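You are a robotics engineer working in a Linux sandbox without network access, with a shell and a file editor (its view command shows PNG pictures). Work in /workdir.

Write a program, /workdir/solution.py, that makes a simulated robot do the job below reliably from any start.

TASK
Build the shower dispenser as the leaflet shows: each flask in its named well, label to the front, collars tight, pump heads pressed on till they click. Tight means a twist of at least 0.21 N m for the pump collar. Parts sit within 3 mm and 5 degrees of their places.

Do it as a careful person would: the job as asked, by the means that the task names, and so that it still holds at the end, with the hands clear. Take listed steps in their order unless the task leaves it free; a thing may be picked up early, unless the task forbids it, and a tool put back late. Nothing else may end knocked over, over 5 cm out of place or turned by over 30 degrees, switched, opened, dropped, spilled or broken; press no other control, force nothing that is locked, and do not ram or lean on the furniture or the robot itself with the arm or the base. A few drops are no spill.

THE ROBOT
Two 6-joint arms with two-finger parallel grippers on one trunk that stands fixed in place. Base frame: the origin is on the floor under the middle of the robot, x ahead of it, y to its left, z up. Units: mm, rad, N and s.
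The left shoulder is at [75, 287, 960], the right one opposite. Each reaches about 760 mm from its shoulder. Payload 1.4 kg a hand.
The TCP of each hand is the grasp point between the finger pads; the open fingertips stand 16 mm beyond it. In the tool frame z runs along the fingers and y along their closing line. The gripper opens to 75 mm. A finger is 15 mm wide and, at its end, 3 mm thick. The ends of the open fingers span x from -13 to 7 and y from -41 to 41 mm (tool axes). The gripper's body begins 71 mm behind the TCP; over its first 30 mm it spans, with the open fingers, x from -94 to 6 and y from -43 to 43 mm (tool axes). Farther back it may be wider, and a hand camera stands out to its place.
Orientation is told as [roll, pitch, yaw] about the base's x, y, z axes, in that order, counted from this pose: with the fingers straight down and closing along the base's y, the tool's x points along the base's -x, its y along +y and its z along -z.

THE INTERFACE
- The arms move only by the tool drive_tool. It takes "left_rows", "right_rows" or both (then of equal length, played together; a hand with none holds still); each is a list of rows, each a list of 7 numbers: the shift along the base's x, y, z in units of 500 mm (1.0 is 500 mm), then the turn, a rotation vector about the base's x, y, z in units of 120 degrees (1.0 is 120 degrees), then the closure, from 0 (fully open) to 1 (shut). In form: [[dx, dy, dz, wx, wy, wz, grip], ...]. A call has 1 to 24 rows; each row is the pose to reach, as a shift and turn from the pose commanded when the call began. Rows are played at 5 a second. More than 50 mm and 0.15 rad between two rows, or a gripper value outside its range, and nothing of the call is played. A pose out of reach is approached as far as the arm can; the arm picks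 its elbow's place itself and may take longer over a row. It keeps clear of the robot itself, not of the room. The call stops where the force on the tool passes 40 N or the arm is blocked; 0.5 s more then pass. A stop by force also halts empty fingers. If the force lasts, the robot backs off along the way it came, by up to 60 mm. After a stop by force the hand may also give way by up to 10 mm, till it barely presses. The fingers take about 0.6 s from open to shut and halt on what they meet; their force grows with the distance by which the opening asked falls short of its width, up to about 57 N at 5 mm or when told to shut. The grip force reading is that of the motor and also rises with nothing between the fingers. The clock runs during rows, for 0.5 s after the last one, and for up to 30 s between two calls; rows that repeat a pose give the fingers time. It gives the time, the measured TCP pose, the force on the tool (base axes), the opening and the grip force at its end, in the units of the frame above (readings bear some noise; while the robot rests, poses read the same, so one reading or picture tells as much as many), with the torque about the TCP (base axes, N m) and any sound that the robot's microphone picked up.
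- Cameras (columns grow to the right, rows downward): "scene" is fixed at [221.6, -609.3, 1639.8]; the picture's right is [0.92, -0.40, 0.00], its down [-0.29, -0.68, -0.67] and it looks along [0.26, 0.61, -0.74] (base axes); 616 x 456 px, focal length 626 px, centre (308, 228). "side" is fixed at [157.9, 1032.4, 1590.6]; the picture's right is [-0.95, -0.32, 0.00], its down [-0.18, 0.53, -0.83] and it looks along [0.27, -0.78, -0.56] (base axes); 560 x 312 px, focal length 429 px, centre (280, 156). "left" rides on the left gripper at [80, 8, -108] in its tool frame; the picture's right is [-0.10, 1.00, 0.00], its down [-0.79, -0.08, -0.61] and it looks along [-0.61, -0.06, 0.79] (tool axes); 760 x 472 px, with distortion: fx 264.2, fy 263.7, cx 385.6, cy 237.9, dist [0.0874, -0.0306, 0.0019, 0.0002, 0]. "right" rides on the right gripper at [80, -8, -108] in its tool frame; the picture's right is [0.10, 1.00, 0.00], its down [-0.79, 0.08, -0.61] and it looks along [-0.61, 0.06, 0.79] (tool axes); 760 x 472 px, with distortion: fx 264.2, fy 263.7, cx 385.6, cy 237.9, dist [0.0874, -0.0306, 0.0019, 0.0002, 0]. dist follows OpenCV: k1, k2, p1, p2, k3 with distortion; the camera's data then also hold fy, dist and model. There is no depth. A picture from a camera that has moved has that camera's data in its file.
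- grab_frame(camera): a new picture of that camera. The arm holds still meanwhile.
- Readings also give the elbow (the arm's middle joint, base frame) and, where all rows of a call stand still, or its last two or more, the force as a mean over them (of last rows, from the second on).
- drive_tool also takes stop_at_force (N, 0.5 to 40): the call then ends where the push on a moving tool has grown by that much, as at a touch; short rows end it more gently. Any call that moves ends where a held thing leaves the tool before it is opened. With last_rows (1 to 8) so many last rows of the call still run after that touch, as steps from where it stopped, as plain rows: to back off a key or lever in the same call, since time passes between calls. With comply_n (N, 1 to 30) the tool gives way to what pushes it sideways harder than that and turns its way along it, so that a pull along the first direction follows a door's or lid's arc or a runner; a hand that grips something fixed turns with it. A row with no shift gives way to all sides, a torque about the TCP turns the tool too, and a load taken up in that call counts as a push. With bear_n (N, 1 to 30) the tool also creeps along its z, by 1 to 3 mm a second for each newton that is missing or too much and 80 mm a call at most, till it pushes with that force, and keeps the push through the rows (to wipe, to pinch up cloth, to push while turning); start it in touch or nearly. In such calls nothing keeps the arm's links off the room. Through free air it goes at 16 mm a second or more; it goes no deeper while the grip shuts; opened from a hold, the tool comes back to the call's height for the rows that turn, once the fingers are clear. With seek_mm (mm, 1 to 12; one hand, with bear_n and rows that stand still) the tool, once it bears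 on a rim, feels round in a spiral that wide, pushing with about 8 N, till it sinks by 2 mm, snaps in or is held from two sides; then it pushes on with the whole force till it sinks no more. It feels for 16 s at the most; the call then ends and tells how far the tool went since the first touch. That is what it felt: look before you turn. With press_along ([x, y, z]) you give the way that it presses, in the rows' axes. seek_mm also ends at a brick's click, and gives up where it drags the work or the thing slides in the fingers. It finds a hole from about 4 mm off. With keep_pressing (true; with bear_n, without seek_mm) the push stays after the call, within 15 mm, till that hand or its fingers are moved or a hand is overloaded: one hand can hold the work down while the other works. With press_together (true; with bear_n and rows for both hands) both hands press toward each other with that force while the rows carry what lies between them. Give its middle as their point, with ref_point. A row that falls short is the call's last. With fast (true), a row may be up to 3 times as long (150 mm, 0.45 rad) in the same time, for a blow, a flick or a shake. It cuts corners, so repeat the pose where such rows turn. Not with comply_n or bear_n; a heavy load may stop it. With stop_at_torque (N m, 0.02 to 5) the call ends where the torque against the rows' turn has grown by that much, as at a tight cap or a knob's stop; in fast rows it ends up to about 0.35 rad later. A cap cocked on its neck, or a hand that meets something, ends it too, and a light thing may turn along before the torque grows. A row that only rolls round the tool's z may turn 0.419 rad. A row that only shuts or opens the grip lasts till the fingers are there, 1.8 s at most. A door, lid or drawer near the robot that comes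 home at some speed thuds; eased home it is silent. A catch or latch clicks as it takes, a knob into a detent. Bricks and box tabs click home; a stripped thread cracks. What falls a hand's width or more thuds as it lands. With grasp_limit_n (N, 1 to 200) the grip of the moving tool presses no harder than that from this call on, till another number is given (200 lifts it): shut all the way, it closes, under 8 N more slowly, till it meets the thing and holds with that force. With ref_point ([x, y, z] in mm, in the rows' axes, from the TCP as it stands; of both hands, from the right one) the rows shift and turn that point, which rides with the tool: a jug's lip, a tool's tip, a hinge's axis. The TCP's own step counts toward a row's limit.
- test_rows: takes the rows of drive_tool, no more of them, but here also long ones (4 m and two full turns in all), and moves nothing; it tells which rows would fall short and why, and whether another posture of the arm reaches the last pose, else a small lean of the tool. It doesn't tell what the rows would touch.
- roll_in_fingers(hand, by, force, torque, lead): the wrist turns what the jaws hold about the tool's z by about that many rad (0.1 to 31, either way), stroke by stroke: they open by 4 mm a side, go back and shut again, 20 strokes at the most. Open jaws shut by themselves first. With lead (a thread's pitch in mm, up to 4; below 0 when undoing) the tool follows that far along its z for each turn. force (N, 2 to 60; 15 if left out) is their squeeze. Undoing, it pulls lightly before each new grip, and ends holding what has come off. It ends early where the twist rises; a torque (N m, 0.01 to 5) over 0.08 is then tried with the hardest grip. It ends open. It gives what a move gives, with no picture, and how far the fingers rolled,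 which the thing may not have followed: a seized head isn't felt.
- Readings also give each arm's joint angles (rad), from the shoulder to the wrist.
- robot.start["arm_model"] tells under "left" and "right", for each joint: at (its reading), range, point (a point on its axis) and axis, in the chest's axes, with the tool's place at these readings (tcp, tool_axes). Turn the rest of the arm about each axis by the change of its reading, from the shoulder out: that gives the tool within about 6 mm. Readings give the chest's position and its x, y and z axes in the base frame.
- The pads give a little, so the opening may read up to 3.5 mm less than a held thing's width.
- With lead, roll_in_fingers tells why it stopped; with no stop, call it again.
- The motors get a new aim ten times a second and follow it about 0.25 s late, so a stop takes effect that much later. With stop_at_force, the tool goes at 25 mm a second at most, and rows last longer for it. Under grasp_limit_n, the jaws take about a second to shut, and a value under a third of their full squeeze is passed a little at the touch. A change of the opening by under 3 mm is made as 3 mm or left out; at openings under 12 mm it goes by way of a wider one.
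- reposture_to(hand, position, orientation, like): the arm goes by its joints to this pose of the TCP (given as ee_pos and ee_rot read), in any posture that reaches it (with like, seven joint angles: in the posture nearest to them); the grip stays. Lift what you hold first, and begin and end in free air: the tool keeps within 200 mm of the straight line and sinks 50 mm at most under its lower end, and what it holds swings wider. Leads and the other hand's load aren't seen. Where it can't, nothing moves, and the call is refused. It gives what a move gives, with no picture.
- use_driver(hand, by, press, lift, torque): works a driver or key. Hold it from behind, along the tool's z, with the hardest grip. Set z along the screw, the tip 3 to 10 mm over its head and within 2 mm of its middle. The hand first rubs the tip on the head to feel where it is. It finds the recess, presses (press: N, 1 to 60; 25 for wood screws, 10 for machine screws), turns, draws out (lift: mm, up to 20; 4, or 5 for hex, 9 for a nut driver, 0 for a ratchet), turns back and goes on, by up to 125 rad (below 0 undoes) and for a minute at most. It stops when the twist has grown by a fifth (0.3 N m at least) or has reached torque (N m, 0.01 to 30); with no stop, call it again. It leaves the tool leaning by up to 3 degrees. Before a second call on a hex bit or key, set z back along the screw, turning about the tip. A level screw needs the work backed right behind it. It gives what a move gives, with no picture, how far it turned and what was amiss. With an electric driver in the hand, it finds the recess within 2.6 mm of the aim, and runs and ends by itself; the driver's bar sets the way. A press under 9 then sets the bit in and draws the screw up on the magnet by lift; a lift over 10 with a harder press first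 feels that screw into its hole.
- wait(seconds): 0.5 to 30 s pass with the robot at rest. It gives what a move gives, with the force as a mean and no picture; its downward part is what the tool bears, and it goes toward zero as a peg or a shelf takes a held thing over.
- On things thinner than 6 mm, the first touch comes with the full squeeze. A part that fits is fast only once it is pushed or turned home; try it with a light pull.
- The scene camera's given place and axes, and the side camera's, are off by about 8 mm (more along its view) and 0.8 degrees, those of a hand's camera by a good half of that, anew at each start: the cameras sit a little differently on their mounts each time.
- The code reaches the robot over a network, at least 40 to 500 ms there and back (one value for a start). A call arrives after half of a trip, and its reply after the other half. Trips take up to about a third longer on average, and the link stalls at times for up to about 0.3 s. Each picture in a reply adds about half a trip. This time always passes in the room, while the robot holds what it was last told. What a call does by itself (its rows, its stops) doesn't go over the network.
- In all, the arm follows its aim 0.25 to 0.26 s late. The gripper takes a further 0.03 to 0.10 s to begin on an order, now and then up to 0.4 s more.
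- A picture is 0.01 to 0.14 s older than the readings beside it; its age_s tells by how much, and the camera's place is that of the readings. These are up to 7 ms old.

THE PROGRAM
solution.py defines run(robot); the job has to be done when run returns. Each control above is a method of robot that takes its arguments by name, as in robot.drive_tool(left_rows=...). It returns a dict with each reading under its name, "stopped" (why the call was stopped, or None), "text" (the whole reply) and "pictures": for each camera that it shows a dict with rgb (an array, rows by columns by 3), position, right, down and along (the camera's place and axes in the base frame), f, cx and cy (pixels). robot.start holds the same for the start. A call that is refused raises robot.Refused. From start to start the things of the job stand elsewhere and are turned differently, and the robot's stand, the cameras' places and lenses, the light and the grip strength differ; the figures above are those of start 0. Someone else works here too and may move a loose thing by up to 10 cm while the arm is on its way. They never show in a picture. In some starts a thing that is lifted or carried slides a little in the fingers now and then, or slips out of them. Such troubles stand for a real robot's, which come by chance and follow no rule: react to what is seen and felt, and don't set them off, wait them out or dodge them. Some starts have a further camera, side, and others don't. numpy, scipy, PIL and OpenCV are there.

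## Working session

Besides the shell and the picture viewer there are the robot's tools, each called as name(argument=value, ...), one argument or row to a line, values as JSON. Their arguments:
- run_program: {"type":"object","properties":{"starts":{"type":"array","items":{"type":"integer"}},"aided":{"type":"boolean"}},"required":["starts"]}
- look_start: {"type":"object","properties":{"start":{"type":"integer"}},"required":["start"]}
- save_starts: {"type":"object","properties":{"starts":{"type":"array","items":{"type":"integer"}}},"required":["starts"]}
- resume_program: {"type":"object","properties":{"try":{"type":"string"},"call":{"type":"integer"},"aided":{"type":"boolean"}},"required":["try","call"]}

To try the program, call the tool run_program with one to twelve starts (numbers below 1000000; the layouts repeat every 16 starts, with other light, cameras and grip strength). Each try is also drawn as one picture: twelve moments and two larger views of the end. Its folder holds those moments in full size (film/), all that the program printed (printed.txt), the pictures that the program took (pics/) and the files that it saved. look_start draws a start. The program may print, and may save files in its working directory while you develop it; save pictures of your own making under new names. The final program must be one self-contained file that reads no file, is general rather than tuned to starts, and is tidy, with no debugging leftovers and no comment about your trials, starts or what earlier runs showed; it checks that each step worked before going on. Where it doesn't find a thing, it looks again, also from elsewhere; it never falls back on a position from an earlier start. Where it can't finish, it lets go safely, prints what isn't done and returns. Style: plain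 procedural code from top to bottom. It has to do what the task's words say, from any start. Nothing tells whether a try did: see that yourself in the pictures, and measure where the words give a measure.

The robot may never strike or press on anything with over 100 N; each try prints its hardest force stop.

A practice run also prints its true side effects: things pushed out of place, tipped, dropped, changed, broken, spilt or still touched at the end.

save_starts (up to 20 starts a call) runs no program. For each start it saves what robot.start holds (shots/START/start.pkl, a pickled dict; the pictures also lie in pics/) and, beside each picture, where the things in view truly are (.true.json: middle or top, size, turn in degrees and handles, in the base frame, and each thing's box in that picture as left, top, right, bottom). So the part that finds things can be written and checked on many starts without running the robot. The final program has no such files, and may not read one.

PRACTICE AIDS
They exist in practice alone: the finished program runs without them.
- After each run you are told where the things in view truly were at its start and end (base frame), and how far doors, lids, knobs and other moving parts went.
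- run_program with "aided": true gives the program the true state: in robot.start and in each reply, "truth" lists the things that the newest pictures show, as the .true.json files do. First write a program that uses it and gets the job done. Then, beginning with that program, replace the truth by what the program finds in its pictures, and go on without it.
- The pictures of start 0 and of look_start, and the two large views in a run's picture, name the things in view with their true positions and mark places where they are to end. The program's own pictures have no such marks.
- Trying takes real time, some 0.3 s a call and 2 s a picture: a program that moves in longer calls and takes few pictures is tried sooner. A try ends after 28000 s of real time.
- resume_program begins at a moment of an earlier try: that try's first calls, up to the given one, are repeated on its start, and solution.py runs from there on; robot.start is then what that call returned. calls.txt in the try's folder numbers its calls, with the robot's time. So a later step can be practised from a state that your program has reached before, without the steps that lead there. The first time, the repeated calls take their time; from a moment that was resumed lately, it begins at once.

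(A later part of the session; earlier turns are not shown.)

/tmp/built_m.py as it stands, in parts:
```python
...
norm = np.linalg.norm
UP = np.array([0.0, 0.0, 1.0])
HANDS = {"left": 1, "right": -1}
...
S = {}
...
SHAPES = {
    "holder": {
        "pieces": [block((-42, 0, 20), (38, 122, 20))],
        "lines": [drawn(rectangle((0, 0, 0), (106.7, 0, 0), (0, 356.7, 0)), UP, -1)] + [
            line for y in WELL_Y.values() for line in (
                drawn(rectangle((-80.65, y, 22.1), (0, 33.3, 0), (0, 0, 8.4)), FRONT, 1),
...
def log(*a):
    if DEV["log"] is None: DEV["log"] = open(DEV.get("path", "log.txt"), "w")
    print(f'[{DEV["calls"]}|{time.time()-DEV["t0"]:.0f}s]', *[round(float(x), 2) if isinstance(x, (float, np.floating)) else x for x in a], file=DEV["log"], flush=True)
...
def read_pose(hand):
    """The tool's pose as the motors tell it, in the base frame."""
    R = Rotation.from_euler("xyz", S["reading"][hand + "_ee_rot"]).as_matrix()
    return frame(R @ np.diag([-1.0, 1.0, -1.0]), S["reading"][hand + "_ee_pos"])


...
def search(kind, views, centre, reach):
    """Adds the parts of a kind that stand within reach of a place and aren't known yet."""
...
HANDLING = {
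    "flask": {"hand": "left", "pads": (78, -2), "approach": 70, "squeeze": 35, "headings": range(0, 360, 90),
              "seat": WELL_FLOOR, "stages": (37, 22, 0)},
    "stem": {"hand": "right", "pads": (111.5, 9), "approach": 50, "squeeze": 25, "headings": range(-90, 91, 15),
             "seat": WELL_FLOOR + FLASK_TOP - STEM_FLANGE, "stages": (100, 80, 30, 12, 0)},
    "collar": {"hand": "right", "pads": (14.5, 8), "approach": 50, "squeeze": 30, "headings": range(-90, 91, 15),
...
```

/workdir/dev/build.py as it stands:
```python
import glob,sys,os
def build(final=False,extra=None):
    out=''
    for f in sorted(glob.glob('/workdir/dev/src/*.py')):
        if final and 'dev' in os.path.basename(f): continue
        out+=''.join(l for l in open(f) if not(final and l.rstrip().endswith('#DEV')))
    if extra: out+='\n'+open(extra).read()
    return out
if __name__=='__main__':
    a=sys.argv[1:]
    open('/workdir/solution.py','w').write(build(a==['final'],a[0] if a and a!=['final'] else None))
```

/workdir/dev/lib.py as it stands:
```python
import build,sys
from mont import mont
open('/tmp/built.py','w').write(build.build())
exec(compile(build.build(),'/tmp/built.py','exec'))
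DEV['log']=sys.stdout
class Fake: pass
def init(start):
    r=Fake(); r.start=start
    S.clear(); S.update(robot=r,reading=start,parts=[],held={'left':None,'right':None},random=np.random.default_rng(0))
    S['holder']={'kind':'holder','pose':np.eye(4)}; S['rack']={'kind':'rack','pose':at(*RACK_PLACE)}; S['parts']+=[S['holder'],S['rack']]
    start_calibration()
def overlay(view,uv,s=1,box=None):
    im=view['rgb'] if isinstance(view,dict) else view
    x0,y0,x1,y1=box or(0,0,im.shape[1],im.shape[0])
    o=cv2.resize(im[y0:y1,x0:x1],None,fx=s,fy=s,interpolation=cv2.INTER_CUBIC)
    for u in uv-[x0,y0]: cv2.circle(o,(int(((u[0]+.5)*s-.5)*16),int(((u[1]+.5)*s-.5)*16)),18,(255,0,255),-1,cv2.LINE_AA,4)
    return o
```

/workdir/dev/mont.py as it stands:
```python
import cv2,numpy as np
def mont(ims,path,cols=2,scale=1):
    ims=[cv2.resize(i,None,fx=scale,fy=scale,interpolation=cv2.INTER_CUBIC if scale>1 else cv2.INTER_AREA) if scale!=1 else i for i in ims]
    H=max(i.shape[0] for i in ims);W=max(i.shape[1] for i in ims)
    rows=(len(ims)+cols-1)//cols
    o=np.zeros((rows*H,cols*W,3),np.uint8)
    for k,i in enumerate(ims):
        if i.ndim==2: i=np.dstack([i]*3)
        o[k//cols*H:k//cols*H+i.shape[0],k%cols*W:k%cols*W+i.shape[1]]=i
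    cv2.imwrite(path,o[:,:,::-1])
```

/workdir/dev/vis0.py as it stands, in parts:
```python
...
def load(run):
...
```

run_program(
  starts=[4,13,5,8,11,16,17,18,19,22,23,25],
  aided=true,
)

```text
start 4: the program ran to its end; ended at 322 s after 241 calls; force stops 0; side effects: none; picture: runs/012_start4/film.png
truly, at the start (base frame, mm): shampoo flask middle [477.0, 276.0, 811.0], turned -88.0 degrees; pump stem middle [474.0, -114.0, 818.0], turned -88.0 degrees; conditioner flask middle [570.0, 333.0, 811.0], turned -88.0 degrees; pump stem middle [542.0, -112.0, 818.0], turned -88.0 degrees; shower gel flask middle [474.0, 386.0, 811.0], turned -88.0 degrees; pump stem middle [610.0, -111.0, 818.0], turned -88.0 degrees; pump collar middle [476.0, -179.0, 763.0], turned -88.0 degrees; pump head middle [492.0, -270.0, 766.0], turned 16.0 degrees; pump collar middle [544.0, -177.0, 763.0], turned -88.0 degrees; pump head middle [549.0, -242.0, 766.0], turned -88.0 degrees; pump collar middle [612.0, -176.0, 763.0], turned -88.0 degrees; pump head middle [646.0, -238.0, 766.0], turned 167.0 degrees; dispenser holder middle [505.0, 77.0, 772.0], turned -88.0 degrees; dispenser kit board middle [547.0, 78.0, 766.0], turned -88.0 degrees
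truly, at the end (base frame, mm): shampoo flask middle [504.0, 157.0, 819.0], turned -88.0 degrees; pump stem middle [504.0, 157.0, 847.0], turned -59.0 degrees; conditioner flask middle [506.0, 77.0, 819.0], turned -88.0 degrees; pump stem middle [509.0, -4.0, 847.0], turned -74.0 degrees; shower gel flask middle [510.0, -3.0, 819.0], turned -89.0 degrees; pump stem middle [507.0, 78.0, 847.0], turned -60.0 degrees; pump collar middle [520.0, -214.0, 763.0], turned -86.0 degrees; pump head middle [492.0, -270.0, 766.0], turned 16.0 degrees; pump collar middle [508.0, 78.0, 888.0], turned -103.0 degrees; pump head middle [549.0, -242.0, 766.0], turned -88.0 degrees; pump collar middle [504.0, 157.0, 882.0], turned -59.0 degrees; pump head middle [646.0, -238.0, 766.0], turned 167.0 degrees; dispenser holder middle [505.0, 77.0, 772.0], turned -88.0 degrees; dispenser kit board middle [547.0, 78.0, 766.0], turned -88.0 degrees
Stopped, as a collar is nowhere to be seen. Not done: fit the conditioner collar; fit the shower gel collar; tighten the shampoo collar; tighten the conditioner collar; tighten the shower gel collar; fit the shampoo head; fit the conditioner head; fit the shower gel head; press the shampoo head home; press the conditioner head home; press the shower gel head home.

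start 13: the program ran to its end; ended at 795 s after 519 calls; force stops 0; side effects: none; picture: runs/012_start13/film.png
truly, at the start (base frame, mm): shampoo flask middle [489.0, 176.0, 811.0], turned 96.0 degrees; pump stem middle [443.0, -192.0, 818.0], turned -96.0 degrees; conditioner flask middle [596.0, 239.0, 811.0], turned -96.0 degrees; pump stem middle [510.0, -199.0, 818.0], turned -96.0 degrees; shower gel flask middle [507.0, 304.0, 811.0], turned -96.0 degrees; pump stem middle [578.0, -206.0, 818.0], turned -96.0 degrees; pump collar middle [451.0, -272.0, 763.0], turned 105.0 degrees; pump head middle [433.0, -322.0, 766.0], turned -96.0 degrees; pump collar middle [504.0, -264.0, 763.0], turned -96.0 degrees; pump head middle [500.0, -329.0, 766.0], turned -96.0 degrees; pump collar middle [571.0, -271.0, 763.0], turned -96.0 degrees; pump head middle [571.0, -346.0, 766.0], turned -160.0 degrees; dispenser holder middle [498.0, -7.0, 772.0], turned -96.0 degrees; dispenser kit board middle [540.0, -11.0, 766.0], turned -96.0 degrees
truly, at the end (base frame, mm): shampoo flask middle [509.0, 72.0, 819.0], turned -97.0 degrees; pump stem middle [492.0, -87.0, 847.0], turned -83.0 degrees; conditioner flask middle [500.0, -7.0, 819.0], turned -98.0 degrees; pump stem middle [500.0, -7.0, 847.0], turned -69.0 degrees; shower gel flask middle [492.0, -87.0, 819.0], turned -98.0 degrees; pump stem middle [509.0, 72.0, 847.0], turned -67.0 degrees; pump collar middle [492.0, -87.0, 873.0], turned 65.0 degrees; pump head middle [498.0, 74.0, 912.0], turned -98.0 degrees; pump collar middle [509.0, 72.0, 873.0], turned -75.0 degrees; pump head middle [488.0, -6.0, 912.0], turned -95.0 degrees; pump collar middle [500.0, -7.0, 873.0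], turned -74.0 degrees; pump head middle [481.0, -85.0, 912.0], turned -97.0 degrees; dispenser holder middle [498.0, -7.0, 772.0], turned -96.0 degrees; dispenser kit board middle [540.0, -11.0, 766.0], turned -96.0 degrees

start 5: the program ran to its end; ended at 775 s after 525 calls; force stops 0; side effects: none; picture: runs/012_start5/film.png
truly, at the start (base frame, mm): shampoo flask middle [504.0, 269.0, 811.0], turned -81.0 degrees; pump stem middle [465.0, -118.0, 818.0], turned -96.0 degrees; conditioner flask middle [622.0, 312.0, 811.0], turned -96.0 degrees; pump stem middle [533.0, -125.0, 818.0], turned -96.0 degrees; shower gel flask middle [534.0, 378.0, 811.0], turned -96.0 degrees; pump stem middle [600.0, -133.0, 818.0], turned -96.0 degrees; pump collar middle [458.0, -182.0, 763.0], turned -96.0 degrees; pump head middle [454.0, -247.0, 766.0], turned -96.0 degrees; pump collar middle [525.0, -190.0, 763.0], turned -96.0 degrees; pump head middle [521.0, -255.0, 766.0], turned -96.0 degrees; pump collar middle [593.0, -197.0, 763.0], turned -96.0 degrees; pump head middle [589.0, -262.0, 766.0], turned -96.0 degrees; dispenser holder middle [522.0, 67.0, 772.0], turned -96.0 degrees; dispenser kit board middle [564.0, 62.0, 766.0], turned -96.0 degrees
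truly, at the end (base frame, mm): shampoo flask middle [532.0, 147.0, 819.0], turned -97.0 degrees; pump stem middle [532.0, 147.0, 847.0], turned -84.0 degrees; conditioner flask middle [523.0, 67.0, 819.0], turned -97.0 degrees; pump stem middle [523.0, 66.0, 847.0], turned -84.0 degrees; shower gel flask middle [514.0, -13.0, 819.0], turned -98.0 degrees; pump stem middle [514.0, -13.0, 847.0], turned -83.0 degrees; pump collar middle [523.0, 67.0, 873.0], turned -71.0 degrees; pump head middle [521.0, 149.0, 912.0], turned -96.0 degrees; pump collar middle [532.0, 147.0, 873.0], turned -63.0 degrees; pump head middle [512.0, 68.0, 912.0], turned -95.0 degrees; pump collar middle [514.0, -13.0, 873.0], turned -92.0 degrees; pump head middle [502.0, -12.0, 913.0], turned -97.0 degrees; dispenser holder middle [522.0, 67.0, 772.0], turned -96.0 degrees

start 8: the program ran to its end; ended at 1099 s after 599 calls; force stops 0; side effects: none; picture: runs/012_start8/film.png
truly, at the start (base frame, mm): shampoo flask middle [466.0, 220.0, 811.0], turned -88.0 degrees; pump stem middle [464.0, -170.0, 818.0], turned -88.0 degrees; conditioner flask middle [560.0, 277.0, 811.0], turned -88.0 degrees; pump stem middle [532.0, -168.0, 818.0], turned -88.0 degrees; shower gel flask middle [444.0, 313.0, 811.0], turned -143.0 degrees; pump stem middle [600.0, -167.0, 818.0], turned -88.0 degrees; pump collar middle [483.0, -234.0, 763.0], turned -116.0 degrees; pump head middle [471.0, -300.0, 766.0], turned -88.0 degrees; pump collar middle [534.0, -233.0, 763.0], turned -88.0 degrees; pump head middle [539.0, -298.0, 766.0], turned -88.0 degrees; pump collar middle [593.0, -216.0, 763.0], turned -160.0 degrees; pump head middle [607.0, -296.0, 766.0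], turned -88.0 degrees; dispenser holder middle [495.0, 21.0, 772.0], turned -88.0 degrees; dispenser kit board middle [537.0, 22.0, 766.0], turned -88.0 degrees
truly, at the end (base frame, mm): shampoo flask middle [495.0, 100.0, 819.0], turned -88.0 degrees; pump stem middle [497.0, 21.0, 847.0], turned -74.0 degrees; conditioner flask middle [496.0, 21.0, 819.0], turned -90.0 degrees; pump stem middle [496.0, 99.0, 847.0], turned -58.0 degrees; shower gel flask middle [498.0, -59.0, 819.0], turned -91.0 degrees; pump stem middle [498.0, -59.0, 847.0], turned -77.0 degrees; pump collar middle [495.0, 100.0, 873.0], turned -93.0 degrees; pump head middle [487.0, -59.0, 913.0], turned -89.0 degrees; pump collar middle [496.0, 21.0, 873.0], turned -80.0 degrees; pump head middle [484.0, 99.0, 912.0], turned -89.0 degrees; pump collar middle [498.0, -59.0, 873.0], turned 158.0 degrees; pump head middle [485.0, 21.0, 912.0], turned -89.0 degrees; dispenser holder middle [495.0, 21.0, 772.0], turned -89.0 degrees

start 11: the program ran to its end; ended at 761 s after 500 calls; force stops 0; side effects: none; picture: runs/012_start11/film.png
truly, at the start (base frame, mm): shampoo flask middle [509.0, 276.0, 811.0], turned -96.0 degrees; pump stem middle [458.0, -111.0, 818.0], turned -96.0 degrees; conditioner flask middle [609.0, 322.0, 811.0], turned -96.0 degrees; pump stem middle [526.0, -117.0, 818.0], turned -96.0 degrees; shower gel flask middle [520.0, 386.0, 811.0], turned -96.0 degrees; pump stem middle [593.0, -124.0, 818.0], turned -96.0 degrees; pump collar middle [452.0, -175.0, 763.0], turned -96.0 degrees; pump head middle [449.0, -240.0, 766.0], turned -96.0 degrees; pump collar middle [519.0, -182.0, 763.0], turned -96.0 degrees; pump head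 middle [514.0, -256.0, 766.0], turned -163.0 degrees; pump collar middle [579.0, -173.0, 763.0], turned -133.0 degrees; pump head middle [584.0, -254.0, 766.0], turned -96.0 degrees; dispenser holder middle [512.0, 75.0, 772.0], turned -96.0 degrees; dispenser kit board middle [554.0, 71.0, 766.0], turned -96.0 degrees
truly, at the end (base frame, mm): shampoo flask middle [523.0, 155.0, 819.0], turned -95.0 degrees; pump stem middle [523.0, 155.0, 847.0], turned -97.0 degrees; conditioner flask middle [514.0, 74.0, 819.0], turned -97.0 degrees; pump stem middle [514.0, 74.0, 847.0], turned -87.0 degrees; shower gel flask middle [506.0, -4.0, 819.0], turned -97.0 degrees; pump stem middle [506.0, -5.0, 847.0], turned -79.0 degrees; pump collar middle [514.0, 74.0, 873.0], turned -86.0 degrees; pump head middle [511.0, 156.0, 912.0], turned -96.0 degrees; pump collar middle [523.0, 155.0, 873.0], turned -69.0 degrees; pump head middle [495.0, -4.0, 911.0], turned -95.0 degrees; pump collar middle [506.0, -4.0, 873.0], turned -172.0 degrees; pump head middle [503.0, 75.0, 911.0], turned -95.0 degrees; dispenser holder middle [512.0, 75.0, 772.0], turned -96.0 degrees; dispenser kit board middle [554.0, 71.0, 766.0], turned -96.0 degrees

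start 16: the program ran to its end; ended at 952 s after 581 calls; force stops 0; side effects: none; picture: runs/012_start16/film.png
truly, at the start (base frame, mm): shampoo flask middle [465.0, 266.0, 811.0], turned -16.0 degrees; pump stem middle [474.0, -126.0, 818.0], turned -90.0 degrees; conditioner flask middle [580.0, 319.0, 811.0], turned -90.0 degrees; pump stem middle [542.0, -126.0, 818.0], turned -90.0 degrees; shower gel flask middle [485.0, 374.0, 811.0], turned -90.0 degrees; pump stem middle [610.0, -125.0, 818.0], turned -90.0 degrees; pump collar middle [474.0, -191.0, 763.0], turned -90.0 degrees; pump head middle [478.0, -256.0, 766.0], turned -90.0 degrees; pump collar middle [542.0, -191.0, 763.0], turned -90.0 degrees; pump head middle [546.0, -256.0, 766.0], turned -90.0 degrees; pump collar middle [610.0, -190.0, 763.0], turned -90.0 degrees; pump head middle [614.0, -255.0, 766.0], turned -90.0 degrees; dispenser holder middle [509.0, 64.0, 772.0], turned -90.0 degrees; dispenser kit board middle [551.0, 64.0, 766.0], turned -90.0 degrees
truly, at the end (base frame, mm): shampoo flask middle [512.0, 144.0, 819.0], turned -90.0 degrees; pump stem middle [512.0, 145.0, 847.0], turned -72.0 degrees; conditioner flask middle [511.0, 64.0, 819.0], turned -92.0 degrees; pump stem middle [511.0, -16.0, 847.0], turned -78.0 degrees; shower gel flask middle [511.0, -16.0, 819.0], turned -92.0 degrees; pump stem middle [511.0, 64.0, 847.0], turned -64.0 degrees; pump collar middle [512.0, 144.0, 873.0], turned -67.0 degrees; pump head middle [501.0, 145.0, 911.0], turned -91.0 degrees; pump collar middle [511.0, 64.0, 873.0], turned -82.0 degrees; pump head middle [500.0, 64.0, 911.0], turned -90.0 degrees; pump collar middle [511.0, -16.0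, 873.0], turned -87.0 degrees; pump head middle [499.0, -16.0, 912.0], turned -91.0 degrees; dispenser holder middle [509.0, 64.0, 772.0], turned -90.0 degrees; dispenser kit board middle [551.0, 64.0, 766.0], turned -90.0 degrees

start 17: the program ran to its end; ended at 771 s after 527 calls; force stops 0; side effects: none; picture: runs/012_start17/film.png
truly, at the start (base frame, mm): shampoo flask middle [487.0, 262.0, 811.0], turned -67.0 degrees; pump stem middle [479.0, -120.0, 818.0], turned -92.0 degrees; conditioner flask middle [619.0, 324.0, 811.0], turned -115.0 degrees; pump stem middle [547.0, -122.0, 818.0], turned -92.0 degrees; shower gel flask middle [508.0, 380.0, 811.0], turned -92.0 degrees; pump stem middle [615.0, -124.0, 818.0], turned -92.0 degrees; pump collar middle [477.0, -185.0, 763.0], turned -92.0 degrees; pump head middle [478.0, -250.0, 766.0], turned -92.0 degrees; pump collar middle [545.0, -187.0, 763.0], turned -92.0 degrees; pump head middle [546.0, -252.0, 766.0], turned -92.0 degrees; pump collar middle [593.0, -188.0, 763.0], turned -15.0 degrees; pump head middle [614.0, -254.0, 766.0], turned -92.0 degrees; dispenser holder middle [521.0, 69.0, 772.0], turned -92.0 degrees; dispenser kit board middle [563.0, 68.0, 766.0], turned -92.0 degrees
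truly, at the end (base frame, mm): shampoo flask middle [526.0, 148.0, 819.0], turned -93.0 degrees; pump stem middle [526.0, 149.0, 847.0], turned -80.0 degrees; conditioner flask middle [523.0, 69.0, 819.0], turned -93.0 degrees; pump stem middle [524.0, 69.0, 847.0], turned -64.0 degrees; shower gel flask middle [520.0, -11.0, 819.0], turned -94.0 degrees; pump stem middle [520.0, -11.0, 847.0], turned -79.0 degrees; pump collar middle [523.0, 69.0, 873.0], turned -69.0 degrees; pump head middle [514.0, 149.0, 911.0], turned -92.0 degrees; pump collar middle [526.0, 148.0, 873.0], turned -71.0 degrees; pump head middle [512.0, 69.0, 912.0], turned -89.0 degrees; pump collar middle [520.0, -11.0, 873.0], turned -9.0 degrees; pump head middle [509.0, -10.0, 911.0], turned -91.0 degrees; dispenser holder middle [521.0, 69.0, 772.0], turned -92.0 degrees; dispenser kit board middle [563.0, 68.0, 766.0], turned -92.0 degrees

start 18: the program ran to its end; ended at 267 s after 212 calls; force stops 0; side effects: none; picture: runs/012_start18/film.png
truly, at the start (base frame, mm): shampoo flask middle [502.0, 291.0, 811.0], turned -95.0 degrees; pump stem middle [456.0, -97.0, 818.0], turned -95.0 degrees; conditioner flask middle [602.0, 338.0, 811.0], turned -95.0 degrees; pump stem middle [524.0, -102.0, 818.0], turned -95.0 degrees; shower gel flask middle [512.0, 400.0, 811.0], turned -95.0 degrees; pump stem middle [592.0, -108.0, 818.0], turned -95.0 degrees; pump collar middle [451.0, -161.0, 763.0], turned -95.0 degrees; pump head middle [449.0, -226.0, 766.0], turned -95.0 degrees; pump collar middle [519.0, -167.0, 763.0], turned -95.0 degrees; pump head middle [517.0, -232.0, 766.0], turned -95.0 degrees; pump collar middle [586.0, -173.0,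 763.0], turned -95.0 degrees; pump head middle [584.0, -238.0, 766.0], turned -95.0 degrees; dispenser holder middle [508.0, 90.0, 772.0], turned -95.0 degrees; dispenser kit board middle [550.0, 86.0, 766.0], turned -95.0 degrees
truly, at the end (base frame, mm): shampoo flask middle [517.0, 169.0, 819.0], turned -95.0 degrees; pump stem middle [517.0, 169.0, 847.0], turned -78.0 degrees; conditioner flask middle [510.0, 90.0, 819.0], turned -95.0 degrees; pump stem middle [510.0, 90.0, 847.0], turned -80.0 degrees; shower gel flask middle [503.0, 10.0, 819.0], turned -95.0 degrees; pump stem middle [503.0, 11.0, 847.0], turned -80.0 degrees; pump collar middle [518.0, 170.0, 888.0], turned -81.0 degrees; pump head middle [449.0, -226.0, 766.0], turned -95.0 degrees; pump collar middle [519.0, -167.0, 763.0], turned -95.0 degrees; pump head middle [517.0, -232.0, 766.0], turned -95.0 degrees; pump collar middle [587.0, -173.0, 763.0], turned -95.0 degrees; pump head middle [584.0, -238.0, 766.0], turned -95.0 degrees; dispenser holder middle [508.0, 90.0, 772.0], turned -95.0 degrees; dispenser kit board middle [550.0, 86.0, 766.0], turned -95.0 degrees
Stopped, as a collar is nowhere to be seen. Not done: fit the shampoo collar; fit the conditioner collar; fit the shower gel collar; tighten the shampoo collar; tighten the conditioner collar; tighten the shower gel collar; fit the shampoo head; fit the conditioner head; fit the shower gel head; press the shampoo head home; press the conditioner head home; press the shower gel head home.

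start 19: the program ran to its end; ended at 837 s after 519 calls; force stops 0; side effects: none; picture: runs/012_start19/film.png
truly, at the start (base frame, mm): shampoo flask middle [446.0, 290.0, 811.0], turned -86.0 degrees; pump stem middle [458.0, -100.0, 818.0], turned -86.0 degrees; conditioner flask middle [537.0, 351.0, 811.0], turned -86.0 degrees; pump stem middle [526.0, -95.0, 818.0], turned -86.0 degrees; shower gel flask middle [435.0, 389.0, 811.0], turned 2.0 degrees; pump stem middle [594.0, -91.0, 818.0], turned -86.0 degrees; pump collar middle [463.0, -165.0, 763.0], turned -86.0 degrees; pump head middle [470.0, -229.0, 766.0], turned -86.0 degrees; pump collar middle [530.0, -160.0, 763.0], turned -86.0 degrees; pump head middle [538.0, -225.0, 766.0], turned -86.0 degrees; pump collar middle [605.0, -164.0, 763.0], turned 48.0 degrees; pump head middle [606.0, -221.0, 766.0], turned -86.0 degrees; dispenser holder middle [482.0, 92.0, 772.0], turned -86.0 degrees; dispenser kit board middle [524.0, 95.0, 766.0], turned -86.0 degrees
truly, at the end (base frame, mm): shampoo flask middle [479.0, 173.0, 819.0], turned -87.0 degrees; pump stem middle [479.0, 173.0, 847.0], turned -59.0 degrees; conditioner flask middle [484.0, 92.0, 819.0], turned -88.0 degrees; pump stem middle [489.0, 13.0, 847.0], turned -66.0 degrees; shower gel flask middle [489.0, 12.0, 819.0], turned -89.0 degrees; pump stem middle [484.0, 92.0, 847.0], turned -56.0 degrees; pump collar middle [479.0, 173.0, 873.0], turned -64.0 degrees; pump head middle [467.0, 172.0, 911.0], turned -85.0 degrees; pump collar middle [484.0, 92.0, 873.0], turned -80.0 degrees; pump head middle [477.0, 12.0, 911.0], turned -86.0 degrees; pump collar middle [489.0, 12.0, 873.0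], turned 69.0 degrees; pump head middle [473.0, 91.0, 911.0], turned -86.0 degrees; dispenser holder middle [482.0, 92.0, 772.0], turned -86.0 degrees; dispenser kit board middle [524.0, 95.0, 766.0], turned -86.0 degrees

start 22: the program ran to its end; ended at 794 s after 488 calls; force stops 0; side effects: none; picture: runs/012_start22/film.png
truly, at the start (base frame, mm): shampoo flask middle [504.0, 150.0, 811.0], turned -93.0 degrees; pump stem middle [472.0, -239.0, 818.0], turned -93.0 degrees; conditioner flask middle [602.0, 200.0, 811.0], turned -93.0 degrees; pump stem middle [539.0, -242.0, 818.0], turned -93.0 degrees; shower gel flask middle [510.0, 260.0, 811.0], turned -93.0 degrees; pump stem middle [607.0, -246.0, 818.0], turned -93.0 degrees; pump collar middle [468.0, -304.0, 763.0], turned -93.0 degrees; pump head middle [468.0, -369.0, 766.0], turned -93.0 degrees; pump collar middle [549.0, -305.0, 763.0], turned -28.0 degrees; pump head middle [533.0, -374.0, 766.0], turned 34.0 degrees; pump collar middle [603.0, -295.0, 763.0], turned 7.0 degrees; pump head middle [604.0, -376.0, 766.0], turned -93.0 degrees; dispenser holder middle [517.0, -51.0, 772.0], turned -93.0 degrees; dispenser kit board middle [559.0, -53.0, 766.0], turned -93.0 degrees
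truly, at the end (base frame, mm): shampoo flask middle [523.0, 29.0, 819.0], turned -95.0 degrees; pump stem middle [523.0, 29.0, 847.0], turned -66.0 degrees; conditioner flask middle [519.0, -51.0, 819.0], turned -95.0 degrees; pump stem middle [518.0, -51.0, 847.0], turned -82.0 degrees; shower gel flask middle [515.0, -131.0, 819.0], turned -95.0 degrees; pump stem middle [514.0, -130.0, 847.0], turned -78.0 degrees; pump collar middle [523.0, 29.0, 873.0], turned -74.0 degrees; pump head middle [507.0, -50.0, 912.0], turned -93.0 degrees; pump collar middle [519.0, -51.0, 873.0], turned -38.0 degrees; pump head middle [503.0, -130.0, 912.0], turned -93.0 degrees; pump collar middle [515.0, -131.0, 873.0], turned -31.0 degrees; pump head middle [512.0, 30.0, 912.0], turned -93.0 degrees; dispenser holder middle [517.0, -51.0, 772.0], turned -93.0 degrees; dispenser kit board middle [559.0, -53.0, 766.0], turned -93.0 degrees

start 23: the program ran to its end; ended at 797 s after 542 calls; force stops 0; side effects: none; picture: runs/012_start23/film.png
truly, at the start (base frame, mm): shampoo flask middle [500.0, 154.0, 811.0], turned -94.0 degrees; pump stem middle [463.0, -234.0, 818.0], turned -94.0 degrees; conditioner flask middle [598.0, 203.0, 811.0], turned -94.0 degrees; pump stem middle [531.0, -238.0, 818.0], turned -94.0 degrees; shower gel flask middle [507.0, 264.0, 811.0], turned -94.0 degrees; pump stem middle [599.0, -242.0, 818.0], turned -94.0 degrees; pump collar middle [459.0, -299.0, 763.0], turned -94.0 degrees; pump head middle [461.0, -365.0, 766.0], turned 87.0 degrees; pump collar middle [527.0, -318.0, 763.0], turned -111.0 degrees; pump head middle [526.0, -368.0, 766.0], turned -94.0 degrees; pump collar middle [595.0,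 -307.0, 763.0], turned -94.0 degrees; pump head middle [594.0, -372.0, 766.0], turned -94.0 degrees; dispenser holder middle [511.0, -47.0, 772.0], turned -94.0 degrees; dispenser kit board middle [552.0, -49.0, 766.0], turned -94.0 degrees
truly, at the end (base frame, mm): shampoo flask middle [518.0, 33.0, 819.0], turned -95.0 degrees; pump stem middle [518.0, 33.0, 847.0], turned -58.0 degrees; conditioner flask middle [513.0, -47.0, 819.0], turned -95.0 degrees; pump stem middle [512.0, -47.0, 847.0], turned -82.0 degrees; shower gel flask middle [507.0, -127.0, 819.0], turned -96.0 degrees; pump stem middle [508.0, -127.0, 847.0], turned -80.0 degrees; pump collar middle [518.0, 33.0, 873.0], turned -72.0 degrees; pump head middle [496.0, -126.0, 911.0], turned -94.0 degrees; pump collar middle [507.0, -127.0, 873.0], turned -59.0 degrees; pump head middle [501.0, -46.0, 911.0], turned -94.0 degrees; pump collar middle [513.0, -47.0, 873.0], turned -85.0 degrees; pump head middle [507.0, 34.0, 912.0], turned -93.0 degrees; dispenser holder middle [511.0, -47.0, 772.0], turned -94.0 degrees; dispenser kit board middle [552.0, -49.0, 766.0], turned -94.0 degrees

start 25: the program ran to its end; ended at 905 s after 584 calls; force stops 0; side effects: none; picture: runs/012_start25/film.png
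truly, at the start (base frame, mm): shampoo flask middle [485.0, 227.0, 811.0], turned -90.0 degrees; pump stem middle [469.0, -163.0, 818.0], turned -90.0 degrees; conditioner flask middle [580.0, 282.0, 811.0], turned -90.0 degrees; pump stem middle [537.0, -163.0, 818.0], turned -90.0 degrees; shower gel flask middle [491.0, 322.0, 811.0], turned 131.0 degrees; pump stem middle [605.0, -164.0, 818.0], turned -90.0 degrees; pump collar middle [468.0, -228.0, 763.0], turned -90.0 degrees; pump head middle [465.0, -304.0, 766.0], turned 173.0 degrees; pump collar middle [536.0, -228.0, 763.0], turned -90.0 degrees; pump head middle [539.0, -293.0, 766.0], turned -90.0 degrees; pump collar middle [611.0, -244.0, 763.0], turned -119.0 degrees; pump head middle [607.0, -294.0, 766.0], turned -90.0 degrees; dispenser holder middle [506.0, 27.0, 772.0], turned -90.0 degrees; dispenser kit board middle [548.0, 27.0, 766.0], turned -90.0 degrees
truly, at the end (base frame, mm): shampoo flask middle [508.0, 108.0, 819.0], turned -91.0 degrees; pump stem middle [509.0, 108.0, 847.0], turned -58.0 degrees; conditioner flask middle [508.0, 27.0, 819.0], turned -92.0 degrees; pump stem middle [508.0, -54.0, 847.0], turned -74.0 degrees; shower gel flask middle [508.0, -53.0, 819.0], turned -91.0 degrees; pump stem middle [509.0, 28.0, 847.0], turned -75.0 degrees; pump collar middle [508.0, 108.0, 873.0], turned -58.0 degrees; pump head middle [497.0, -53.0, 912.0], turned -91.0 degrees; pump collar middle [508.0, 27.0, 873.0], turned -85.0 degrees; pump head middle [497.0, 28.0, 912.0], turned -91.0 degrees; pump collar middle [508.0, -53.0, 873.0], turned -68.0 degrees; pump head middle [498.0, 108.0, 912.0], turned -92.0 degrees; dispenser holder middle [506.0, 27.0, 772.0],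 turned -90.0 degrees
```

```bash
cd /workdir/dev; for s in 4 13 5 8 11 16 17 18 19 22 23 25; do echo "== $s"; grep -E "TROUBLE|thud|LOST|TURN|LEFT-TOOL|left the tool|crack|blocked" ../runs/012_start$s/log.txt | ./lg | cut -c1-140; done; echo; for s in 13 5 8 11 16 17 19 22 23 25; do echo -n "$s: "; grep -E "TWIST" ../runs/012_start$s/log.txt | ./lg | sed -E 's/^(\[[0-9]+\]).* ([-0-9.]+)\]$/\1\2/' | tr '\n' ' '; echo -n " | "; grep -B0 -A1 "heard: snap" ../runs/012_start$s/log.txt | grep -oE "PRESS [0-9]+" | tr '\n' ' '; echo; done
```

```text
== 4
[155] TROUBLE the collar is no longer its place
[204] TROUBLE the conditioner collar does not sit right
[222] TROUBLE a collar is nowhere to be seen
[239] TROUBLE a collar is nowhere to be seen
== 13
[55] TURN flask -169.64 1 -60 250 35.45
== 5
[165] r 17 [-15.1 -257.7 191.4] 14.8 55.4 lag [-6.1 -336.4 -0.6 -29.8] F [-0.3,-0.1,-0.9] Tz 0.02 w 8.8 0 @4: LEFT-TOOL
[165] TROUBLE the right hand stopped short (@4: LEFT-TOOL)
[166] LOST collar [([-79.9,-253.7,11],0,0),([-10.5,-254.5,11],4,0),([55.9,-254.5,11],0,0)]
== 8
[64] TURN flask 125.22 1 -60 250 38.04
[87] TURN flask 91.02 1 -60 250 38.97
[108] TURN flask 90.56 1 -60 250 38.99
== 11
== 16
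[53] TURN flask 73.91 1 -60 250 39.31
== 17
== 18
[175] TROUBLE the shampoo collar does not sit right
[193] TROUBLE a collar is nowhere to be seen
[210] TROUBLE a collar is nowhere to be seen
== 19
[53] TURN flask 87.86 1 -60 250 39.33
== 22
== 23
[477] TURN head -179.57 0.75 -60 -270 36.27
== 25
[51] TURN flask 132.6 1 -60 250 37.78
[73] TURN flask 90.14 1 -60 250 39.0
[145] TROUBLE the stem is no longer its place
[213] r 7 [-82.7 -256.3 71.4] 14.8 45.1 lag [0.3 0.1 -0.2 0] F [1.6,0.6,-1.5] Tz -0.04 w 22 0 @7: LEFT-TOOL
[213] TROUBLE the right hand stopped short (@7: LEFT-TOOL)
[214] LOST collar [([-79,-255,11],9,0),([-12,-255,11],0,0),([63,-271,11],-29,0)]

13: [305]0.26 [306]0.43 [370]0.34 [432]0.33  | PRESS 14 PRESS 18 PRESS 14 
5: [298]0.05 [299]0.47 [373]0.4 [439]0.27 [440]0.5  | PRESS 18 PRESS 18 PRESS 14 
8: [355]0.03 [356]0.27 [357]0.25 [358]0.26 [359]0.08 [367]0.3 [368]0.38 [427]0.28 [428]0.55 [499]0.26 [500]0.44  | PRESS 18 PRESS 14 PRESS 14 
11: [284]0.3 [285]0.45 [346]0.34 [405]0.34  | PRESS 14 PRESS 14 PRESS 14 
16: [305]0.27 [306]0.41 [370]0.3 [371]0.42 [441]0.04 [442]0.12 [448]0.15 [449]0.35  | PRESS 14 PRESS 14 PRESS 18 
17: [292]0.26 [293]0.4 [359]0.34 [431]0.08 [432]0.23 [433]0.18 [434]0.27 [435]0.45  | PRESS 18 PRESS 14 PRESS 18 
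19: [298]0.17 [299]0.38 [360]0.29 [361]0.47 [420]0.23 [421]0.22 [428]0.05 [429]0.33  | PRESS 14 PRESS 18 PRESS 14 
22: [270]0.28 [271]0.5 [334]0.14 [335]0.2 [341]0.29 [342]0.5 [402]0.3 [403]0.48  | PRESS 14 PRESS 14 PRESS 14 
23: [281]0.16 [282]0.35 [352]0.11 [353]0.21 [354]0.19 [355]0.15 [356]0.33 [416]0.19 [417]0.4  | PRESS 18 PRESS 18 PRESS 18 
25: [345]0.22 [346]0.33 [416]0.33 [476]0.22 [477]0.42  | PRESS 14 PRESS 18 PRESS 14 
```

```bash
cd /workdir/dev; ./seg 012_start18 160 176 | cut -c1-150; ./seg 012_start4 190 204 | cut -c1-150
```

```text
[161] fit#30 collar [48,49] dx [1.4 1.7 -2.3 -1.5 1.3 0] -> [-40.9 83.9 164.7 1.1 2.2 0] 0.45
[162] r 1 [-46.9 72.5 191.2] 44.8 57.4 lag [-0.3 0.8 -3 0.2] F [2.9,3,-0.4] Tz -0.03 w 32.8 26 
[164] fit#31 collar [50,51] dx [-1.6 1.6 -0.1 0 0.4 0.3] -> [-42.9 81.6 170.2 0.3 -0.3 0.4] 0.41
[165] r 1 [-46.5 70.9 185.2] 44.3 57.3 lag [-0.9 0.5 -1.6 0.1] F [1,1,-0.6] Tz 0 w 32.8 26 
[166] r 1 [-46.6 70.5 183.2] 44.5 57.2 lag [-1.7 -0.1 -2.3 0.3] F [0.2,0.8,0.4] Tz 0.02 w 32.8 26 
[167] r 4 [-44.4 71.3 164.6] 44.4 57.4 lag [-0.2 -0 0.5 0.2] F [-0.4,-0.9,0.3] Tz 0.01 w 32.8 26 
[168] r 4 [-45.4 72.8 149] 44.2 58.1 lag [0.4 1.6 3.6 0.1] F [-3.3,-3.3,0.8] Tz -0.01 w 32.8 27 
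[170] fit#32 collar [52,53] dx [0.6 -0.3 1.2 2.8 -3 -0.1] -> [-38.2 82.1 130.8 -3.8 -3.5 -0.6] 0.43
[170] LEFT 11.79 [([-38.1,80,141],13,5)]
[171] r 1 [-44 73.4 151.1] 44 58.6 lag [0 0 0.8 0.1] F [-3.8,-2.5,-0.2] Tz -0.03 w 32.8 27 
[172] r 1 [-43.9 73.3 151.2] 44 58.6 lag [0.1 -0.1 0.9 0.1] F [0,-0.9,0] Tz -0.01 w 44.7 0 
[173] r 5 [-74.3 42.8 176.6] 44.2 58.5 lag [0.3 -0.9 -0.7 0.1] F [2.8,0.9,-0.6] Tz -0.02 w 44.7 0 
[175] fit#33 collar [54,55] dx [1.6 0.2 4.3 -0.2 0.3 0] -> [-39.4 80.2 125.3 0.3 0.2 -0.2] 0.23
[175] TROUBLE the shampoo collar does not sit right
[175] CHECKPOINT fit the shampoo collar call 175
[176] watch right [-10 -275 30] 10 42 300 0
[190] r 7 [-12.5 -263.4 68.1] 59.9 40 lag [0.1 -0.5 -1.9 -0] F [-1.6,1,-0.9] Tz 0.02 w 32.7 28 
[190] watch left [-41 0.33 163] -35.08 15 300 0
[191] l 6 [-173.4 82 243.8] -34.8 55.1 lag [-0.5 -0.4 -0.6 -0.2] F [1.4,0.3,0.9] Tz -0.04 w 74.9 0 
[192] r 15 [-44.7 -4.3 190.5] 45.1 40.2 lag [-0.3 -0.5 -0.5 0.1] F [-3.9,-2,-1.4] Tz -0.07 w 32.7 27 
[194] fit#43 collar [60,61] dx [3.3 2.6 -1.1 0.9 -0.7 -0] -> [-38.7 3.4 170.4 -1.2 -0.4 0.5] 0.59
[195] r 1 [-46.3 -6.5 184.5] 45 39.1 lag [0.4 -0.3 -0.2 0.2] F [1.4,1.6,0.4] Tz 0.01 w 32.7 27 
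[196] r 4 [-46.7 -6.2 162.8] 45 38.7 lag [0.7 0.3 0.4 0.2] F [-2.9,-2.8,-0.7] Tz 0.01 w 32.7 27 
[197] r 3 [-43.4 -4.4 150.5] 45 40.1 lag [4.4 2.7 4.7 0.2] F [1.9,1.5,4.1] Tz 0.01 w 32.7 28 
[199] fit#44 collar [62,63] dx [-0.2 -0.9 0.3 0.1 -0.4 -0] -> [-36.8 1.8 129.9 -1.2 -0.9 -0.1] 0.57
[199] LEFT 10.88 [([-37,1.3,140],-15,0)]
[200] r 1 [-42.4 -3.9 151.6] 45 40.5 lag [0.5 0.7 1 0] F [1.5,0.7,0.8] Tz -0.01 w 32.7 27 
[201] r 1 [-42.8 -4.3 150.7] 44.9 40.2 lag [0.1 0.3 0.1 -0] F [0.4,0.1,-1.3] Tz -0.05 w 44.9 0 
[202] r 5 [-64.5 -26.2 188.9] 44.8 40.2 lag [1.3 0.8 -0.1 -0.2] F [1.1,1,0] Tz 0 w 44.9 0 
[204] fit#45 collar [64,65] dx [1.5 0.2 4.2 -0.4 0.8 0] -> [-39.5 0.5 125.2 0.8 0.4 -0] 0.24
[204] TROUBLE the conditioner collar does not sit right
[204] CHECKPOINT fit the conditioner collar call 204
```

```bash
cd /workdir/dev; python show.py 012_start18:33 012_start4:45; grep -h -B1 "SITS collar" ../runs/012_*/log.txt | grep fit# | awk '{print $NF}' | tr '\n' ' '; echo; for k in flask stem head; do grep -h -B12 "SITS $k" ../runs/012_*/log.txt | grep -E "fit#|SITS" | grep -B1 "SITS $k" | grep fit# | awk '{print $NF}' | tr '\n' ' '; echo; done
```

```text
0.45 0.46 0.52 0.42 0.44 0.32 0.39 0.49 0.51 0.44 0.42 0.56 0.41 0.45 0.47 0.46 0.51 0.57 0.45 0.41 0.4 0.43 0.53 0.53 0.41 0.5 0.46 0.48 0.46 0.52 0.54 
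0.61 0.55 0.56 0.5 0.6 0.55 0.58 0.48 0.56 0.56 0.54 0.53 0.56 0.49 0.52 0.55 0.53 0.55 0.5 0.58 0.56 0.51 0.63 0.53 0.65 0.58 0.52 0.54 0.58 0.57 0.61 0.51 0.5 0.57 0.55 0.53 
0.52 0.46 0.54 0.51 0.33 0.4 0.4 0.48 0.55 0.46 0.45 0.48 0.5 0.49 0.46 0.48 0.45 0.51 0.52 0.51 0.52 0.52 0.47 0.53 0.44 0.5 0.49 0.47 0.51 0.53 0.53 0.44 0.49 0.48 0.5 0.52 
0.36 0.48 0.67 0.45 0.52 0.44 0.46 0.67 0.76 0.45 0.45 0.64 0.55 0.6 0.61 0.54 0.61 0.64 0.49 0.68 0.44 0.47 0.61 0.65 0.35 0.47 0.61 0.49 0.66 0.62 
```

View /workdir/v/a.png

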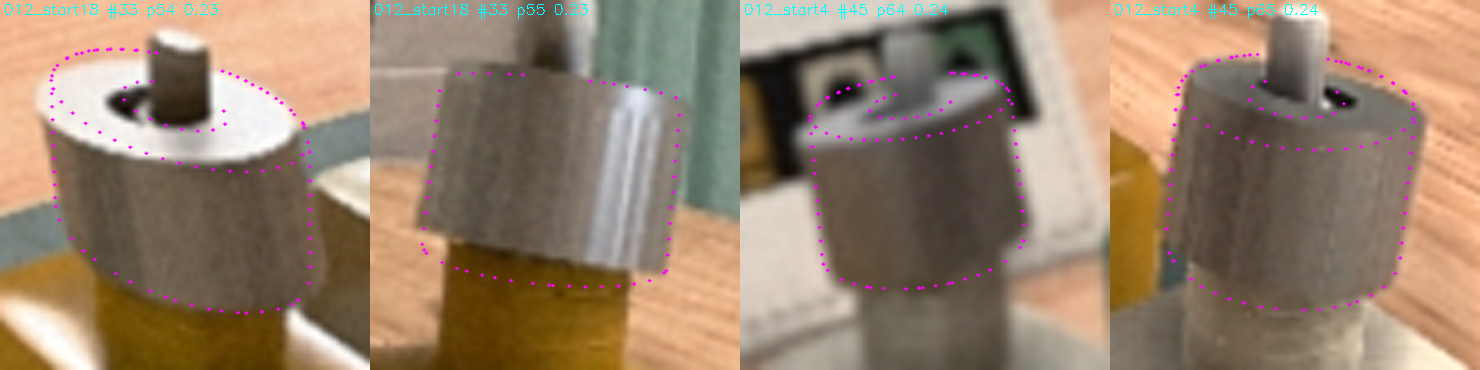

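```bash
cd /workdir/dev; cat > st.py <<'EOF'
import re,sys,glob
for f in sorted(glob.glob('/workdir/runs/%s_*/log.txt'%sys.argv[1])):
    out=''
    for l in open(f):
        if 'CHECKPOINT' in l: out+=' | '+(l.split()[-3][:2] if 'fit' in l else l.split()[2][:2].upper())
        m=re.search(r'LEFT ([-0-9.]+)',l)
        if m: out+=' %.0f'%float(m.group(1))
        m=re.search(r'SITS collar \[\s*\S+\s+\S+\s+(\S+)',l)
        if m: out+='>%.0f'%float(m.group(1))
        if 'TROUBLE' in l: out+=' !'
    print(f.split('/')[-2][9:],out)
EOF
python st.py 012; cat > t19.py <<'EOF'
from lib import *
import glob
# in-hand motion of held parts from truth, in the read tool frame
for d in sorted(glob.glob('/workdir/runs/%s_*'%sys.argv[1])):
    rec=pickle.load(open(d+'/rec.pkl','rb')); last={}; ev=[]
    for i,(n,kw,r) in enumerate(rec):
        if 'left_ee_pos' not in r or not r.get('truth'): continue
        for h in HANDS:
            if r[h+'_grasp_force']>8 and r[h+'_width']>5 and 'stop_at_torque' not in kw:
                S['reading']=r; T=read_pose(h); c=[t for t in r['truth'] if t['name'].split()[-1] in HANDLING and abs(SHAPES[t['name'].split()[-1]]['width']-r[h+'_width'])<2.6]
                if not c: continue
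                def g(t): k=t['name'].split()[-1]; return np.array(t['centre'])+UP*(HANDLING[k]['pads'][0]-t['size'][2]/2)-T[:3,3]
                t=min(c,key=lambda t:norm(g(t))); p=g(t)@T[:3,:3]
                if norm(p)>35: continue
                if h in last and norm(p-last[h][0])>4.5: ev.append((i,i-last[h][1],t['name'].split()[-1],(p-last[h][0]).round().tolist(),t['tilt']))
                last[h]=(p,i)
            else: last.pop(h,None)
    print(d[-8:],ev)
EOF
python t19.py 012 | ./lg
```

```text
11  | fl 1 | fl -0 | fl -1 | st -2 | st 1 | st -0 | co 7>0 | co 22 10>0 | co 6>0 | TI | TI | TI | he 2 | he 2 | he 1 | EN
13  | fl 1 | fl -0 | fl 1 | st -1 | st -1 | st -0 | co 8>0 | co 9>-0 | co 6>-0 | TI | TI | TI | he 2 | he 1 | he 2 | EN
16  | fl -1 | fl -1 | fl -0 | st 0 | st -0 | st -1 | co 7>0 | co 7>1 | co 7>0 | TI | TI | TI | he 7 7 7 7 6 3 | he 1 | he 2 | EN
17  | fl 1 | fl -0 | fl 0 | st -1 | st 0 | st 80 0 | co 6>1 | co 5>1 | co 7>0 | TI | TI | TI | he 2 | he 2 | he 2 | EN
18  | fl 0 | fl -0 | fl 0 | st -2 | st -1 | st -0 | co 12 ! | co ! | co ! | EN
19  | fl 0 | fl -0 | fl 1 | st 0 | st -1 | st -1 | co 7>0 | co 8>0 | co 7>0 | TI | TI | TI | he 2 | he 2 | he 1 | EN
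22  | fl 2 | fl -0 | fl -2 | st 0 | st 0 | st -1 | co 6>0 | co 7>1 | co 6>0 | TI | TI | TI | he 2 | he 2 | he 1 | EN
23  | fl 2 | fl 1 | fl -0 | st 2 | st -1 | st -1 | co 6>0 | co 9>0 | co 11>-0 | TI | TI | TI | he 2 | he 2 | he 4 4 4 0 | EN
25  | fl 2 | fl -0 | fl 2 | st 0 | st ! | st -0 | st -1 | co ! | co 6>1 | co 6>1 | co 5>0 | TI | TI | TI | he 3 3 | he 2 | he 5 5 2 | EN
4  | fl 2 | fl -0 | fl -0 | st -1 | st -1 | st -0 | co ! | co 6>0 | co 11 ! | co ! | co ! | EN
5  | fl 24 -0 | fl 0 | fl 0 | st -3 | st -1 | st -1 | co ! | co 12>1 | co 7>0 | co 6>0 | TI | TI | TI | he 1 | he 1 | he 1 | EN
8  | fl 0 | fl -0 | fl 2 | st -1 | st -0 | st -2 | co 7>1 | co 11>1 | co 6>0 | TI | TI | TI | he 6 2 | he 2 | he 1 | EN
_start11 [(19,1,'flask',[-1,6,2],1),(40,1,'flask',[-2,4,0],0),(181,1,'collar',[4,1,2],0),(422,1,'head',[7,0,4],1),(431,3,'head',[-5,-0,-1],2),(433,1,'head',[7,-0,1],2),(453,1,'head',[3,2,3],1),(464,1,'head',[5,0,2],0)]
_start13 [(18,1,'flask',[4,-4,4],1),(65,1,'flask',[9,0,-3],1),(114,1,'stem',[4,-2,3],0),(187,1,'collar',[3,-6,3],1),(234,1,'collar',[2,-4,3],0),(447,1,'head',[5,-9,5],1),(458,1,'head',[6,-1,0],1),(475,1,'head',[3,-7,4],1),(487,1,'head',[5,0,3],2)]
_start16 [(20,1,'flask',[-4,12,-0],1),(42,1,'flask',[-3,8,-1],1),(84,1,'flask',[-1,5,-1],0),(112,1,'stem',[7,-8,2],1),(139,1,'stem',[6,-1,-2],1),(191,1,'collar',[8,-9,1],1),(214,1,'collar',[3,-5,3],0),(464,1,'head',[10,-12,9],2),(514,3,'head',[-5,-2,-1],2),(516,1,'head',[7,1,1],1),(531,1,'head',[5,-10,7],1),(541,1,'head',[5,0,1],0),(557,1,'head',[1,-5,4],1),(574,1,'head',[4,1,2],1)]
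_start17 [(18,1,'flask',[1,5,2],1),(47,1,'flask',[0,4,2],1),(95,1,'stem',[2,6,3],0),(119,1,'stem',[-1,5,2],1),(176,1,'collar',[2,6,4],0),(200,1,'collar',[1,5,2],0),(224,1,'collar',[-0,6,1],0),(451,1,'head',[5,7,1],1),(459,3,'head',[-4,0,-2],2),(462,1,'head',[7,-2,2],1),(478,1,'head',[2,8,1],1),(491,1,'head',[6,0,2],1),(506,1,'head',[0,5,0],0),(520,1,'head',[4,-1,1],1)]
_start18 [(135,1,'stem',[0,4,1],0),(159,1,'collar',[5,-2,5],2)]
_start19 [(19,1,'flask',[0,5,1],1),(83,1,'flask',[-0,6,4],0),(110,1,'stem',[3,-1,4],0),(186,1,'collar',[3,1,4],1),(455,3,'head',[-4,3,-1],1),(457,1,'head',[6,-1,1],0),(485,1,'head',[6,-1,2],1)]
_start22 [(20,1,'flask',[4,-3,-1],1),(89,1,'stem',[2,5,1],1),(137,1,'stem',[1,5,-1],0),(161,1,'collar',[3,4,1],1),(418,1,'head',[2,4,3],1),(428,1,'head',[5,0,2],1)]
_start23 [(166,1,'collar',[4,-6,-1],1),(186,1,'collar',[1,-4,-0],1),(433,1,'head',[4,-9,0],1),(445,1,'head',[6,0,3],2),(460,1,'head',[-1,-10,1],1),(472,1,'head',[6,-1,3],0),(486,1,'head',[-7,-4,-1],1),(505,1,'head',[1,-4,0],1),(535,1,'head',[4,1,3],1)]
_start25 [(18,1,'flask',[2,-5,2],0),(104,1,'flask',[6,-2,6],2),(229,1,'collar',[4,2,4],1),(492,1,'head',[6,-1,4],1),(510,1,'head',[5,-2,2],1),(525,1,'head',[4,-0,5],1),(537,1,'head',[6,-0,1],1)]
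2_start4 [(18,1,'flask',[4,-9,2],1),(43,1,'flask',[1,-8,0],1)]
2_start5 [(21,1,'flask',[3,-13,-3],1),(53,1,'flask',[0,-6,-4],1),(74,1,'flask',[0,-4,-1],0),(455,1,'head',[5,-0,3],1),(463,3,'head',[-4,1,-2],1),(466,1,'head',[7,-1,2],1),(493,1,'head',[7,-0,1],1)]
2_start8 [(141,1,'flask',[4,3,6],1),(164,1,'stem',[3,-5,-1],1),(190,1,'stem',[1,-4,0],1),(237,1,'collar',[5,-6,-1],1),(261,1,'collar',[2,-7,0],1),(288,1,'collar',[5,-8,-1],0),(515,1,'head',[-0,-10,0],0),(536,1,'head',[6,-1,1],1),(553,1,'head',[3,-11,-0],2),(566,1,'head',[5,1,2],1),(582,1,'head',[-2,-7,1],0)]
```

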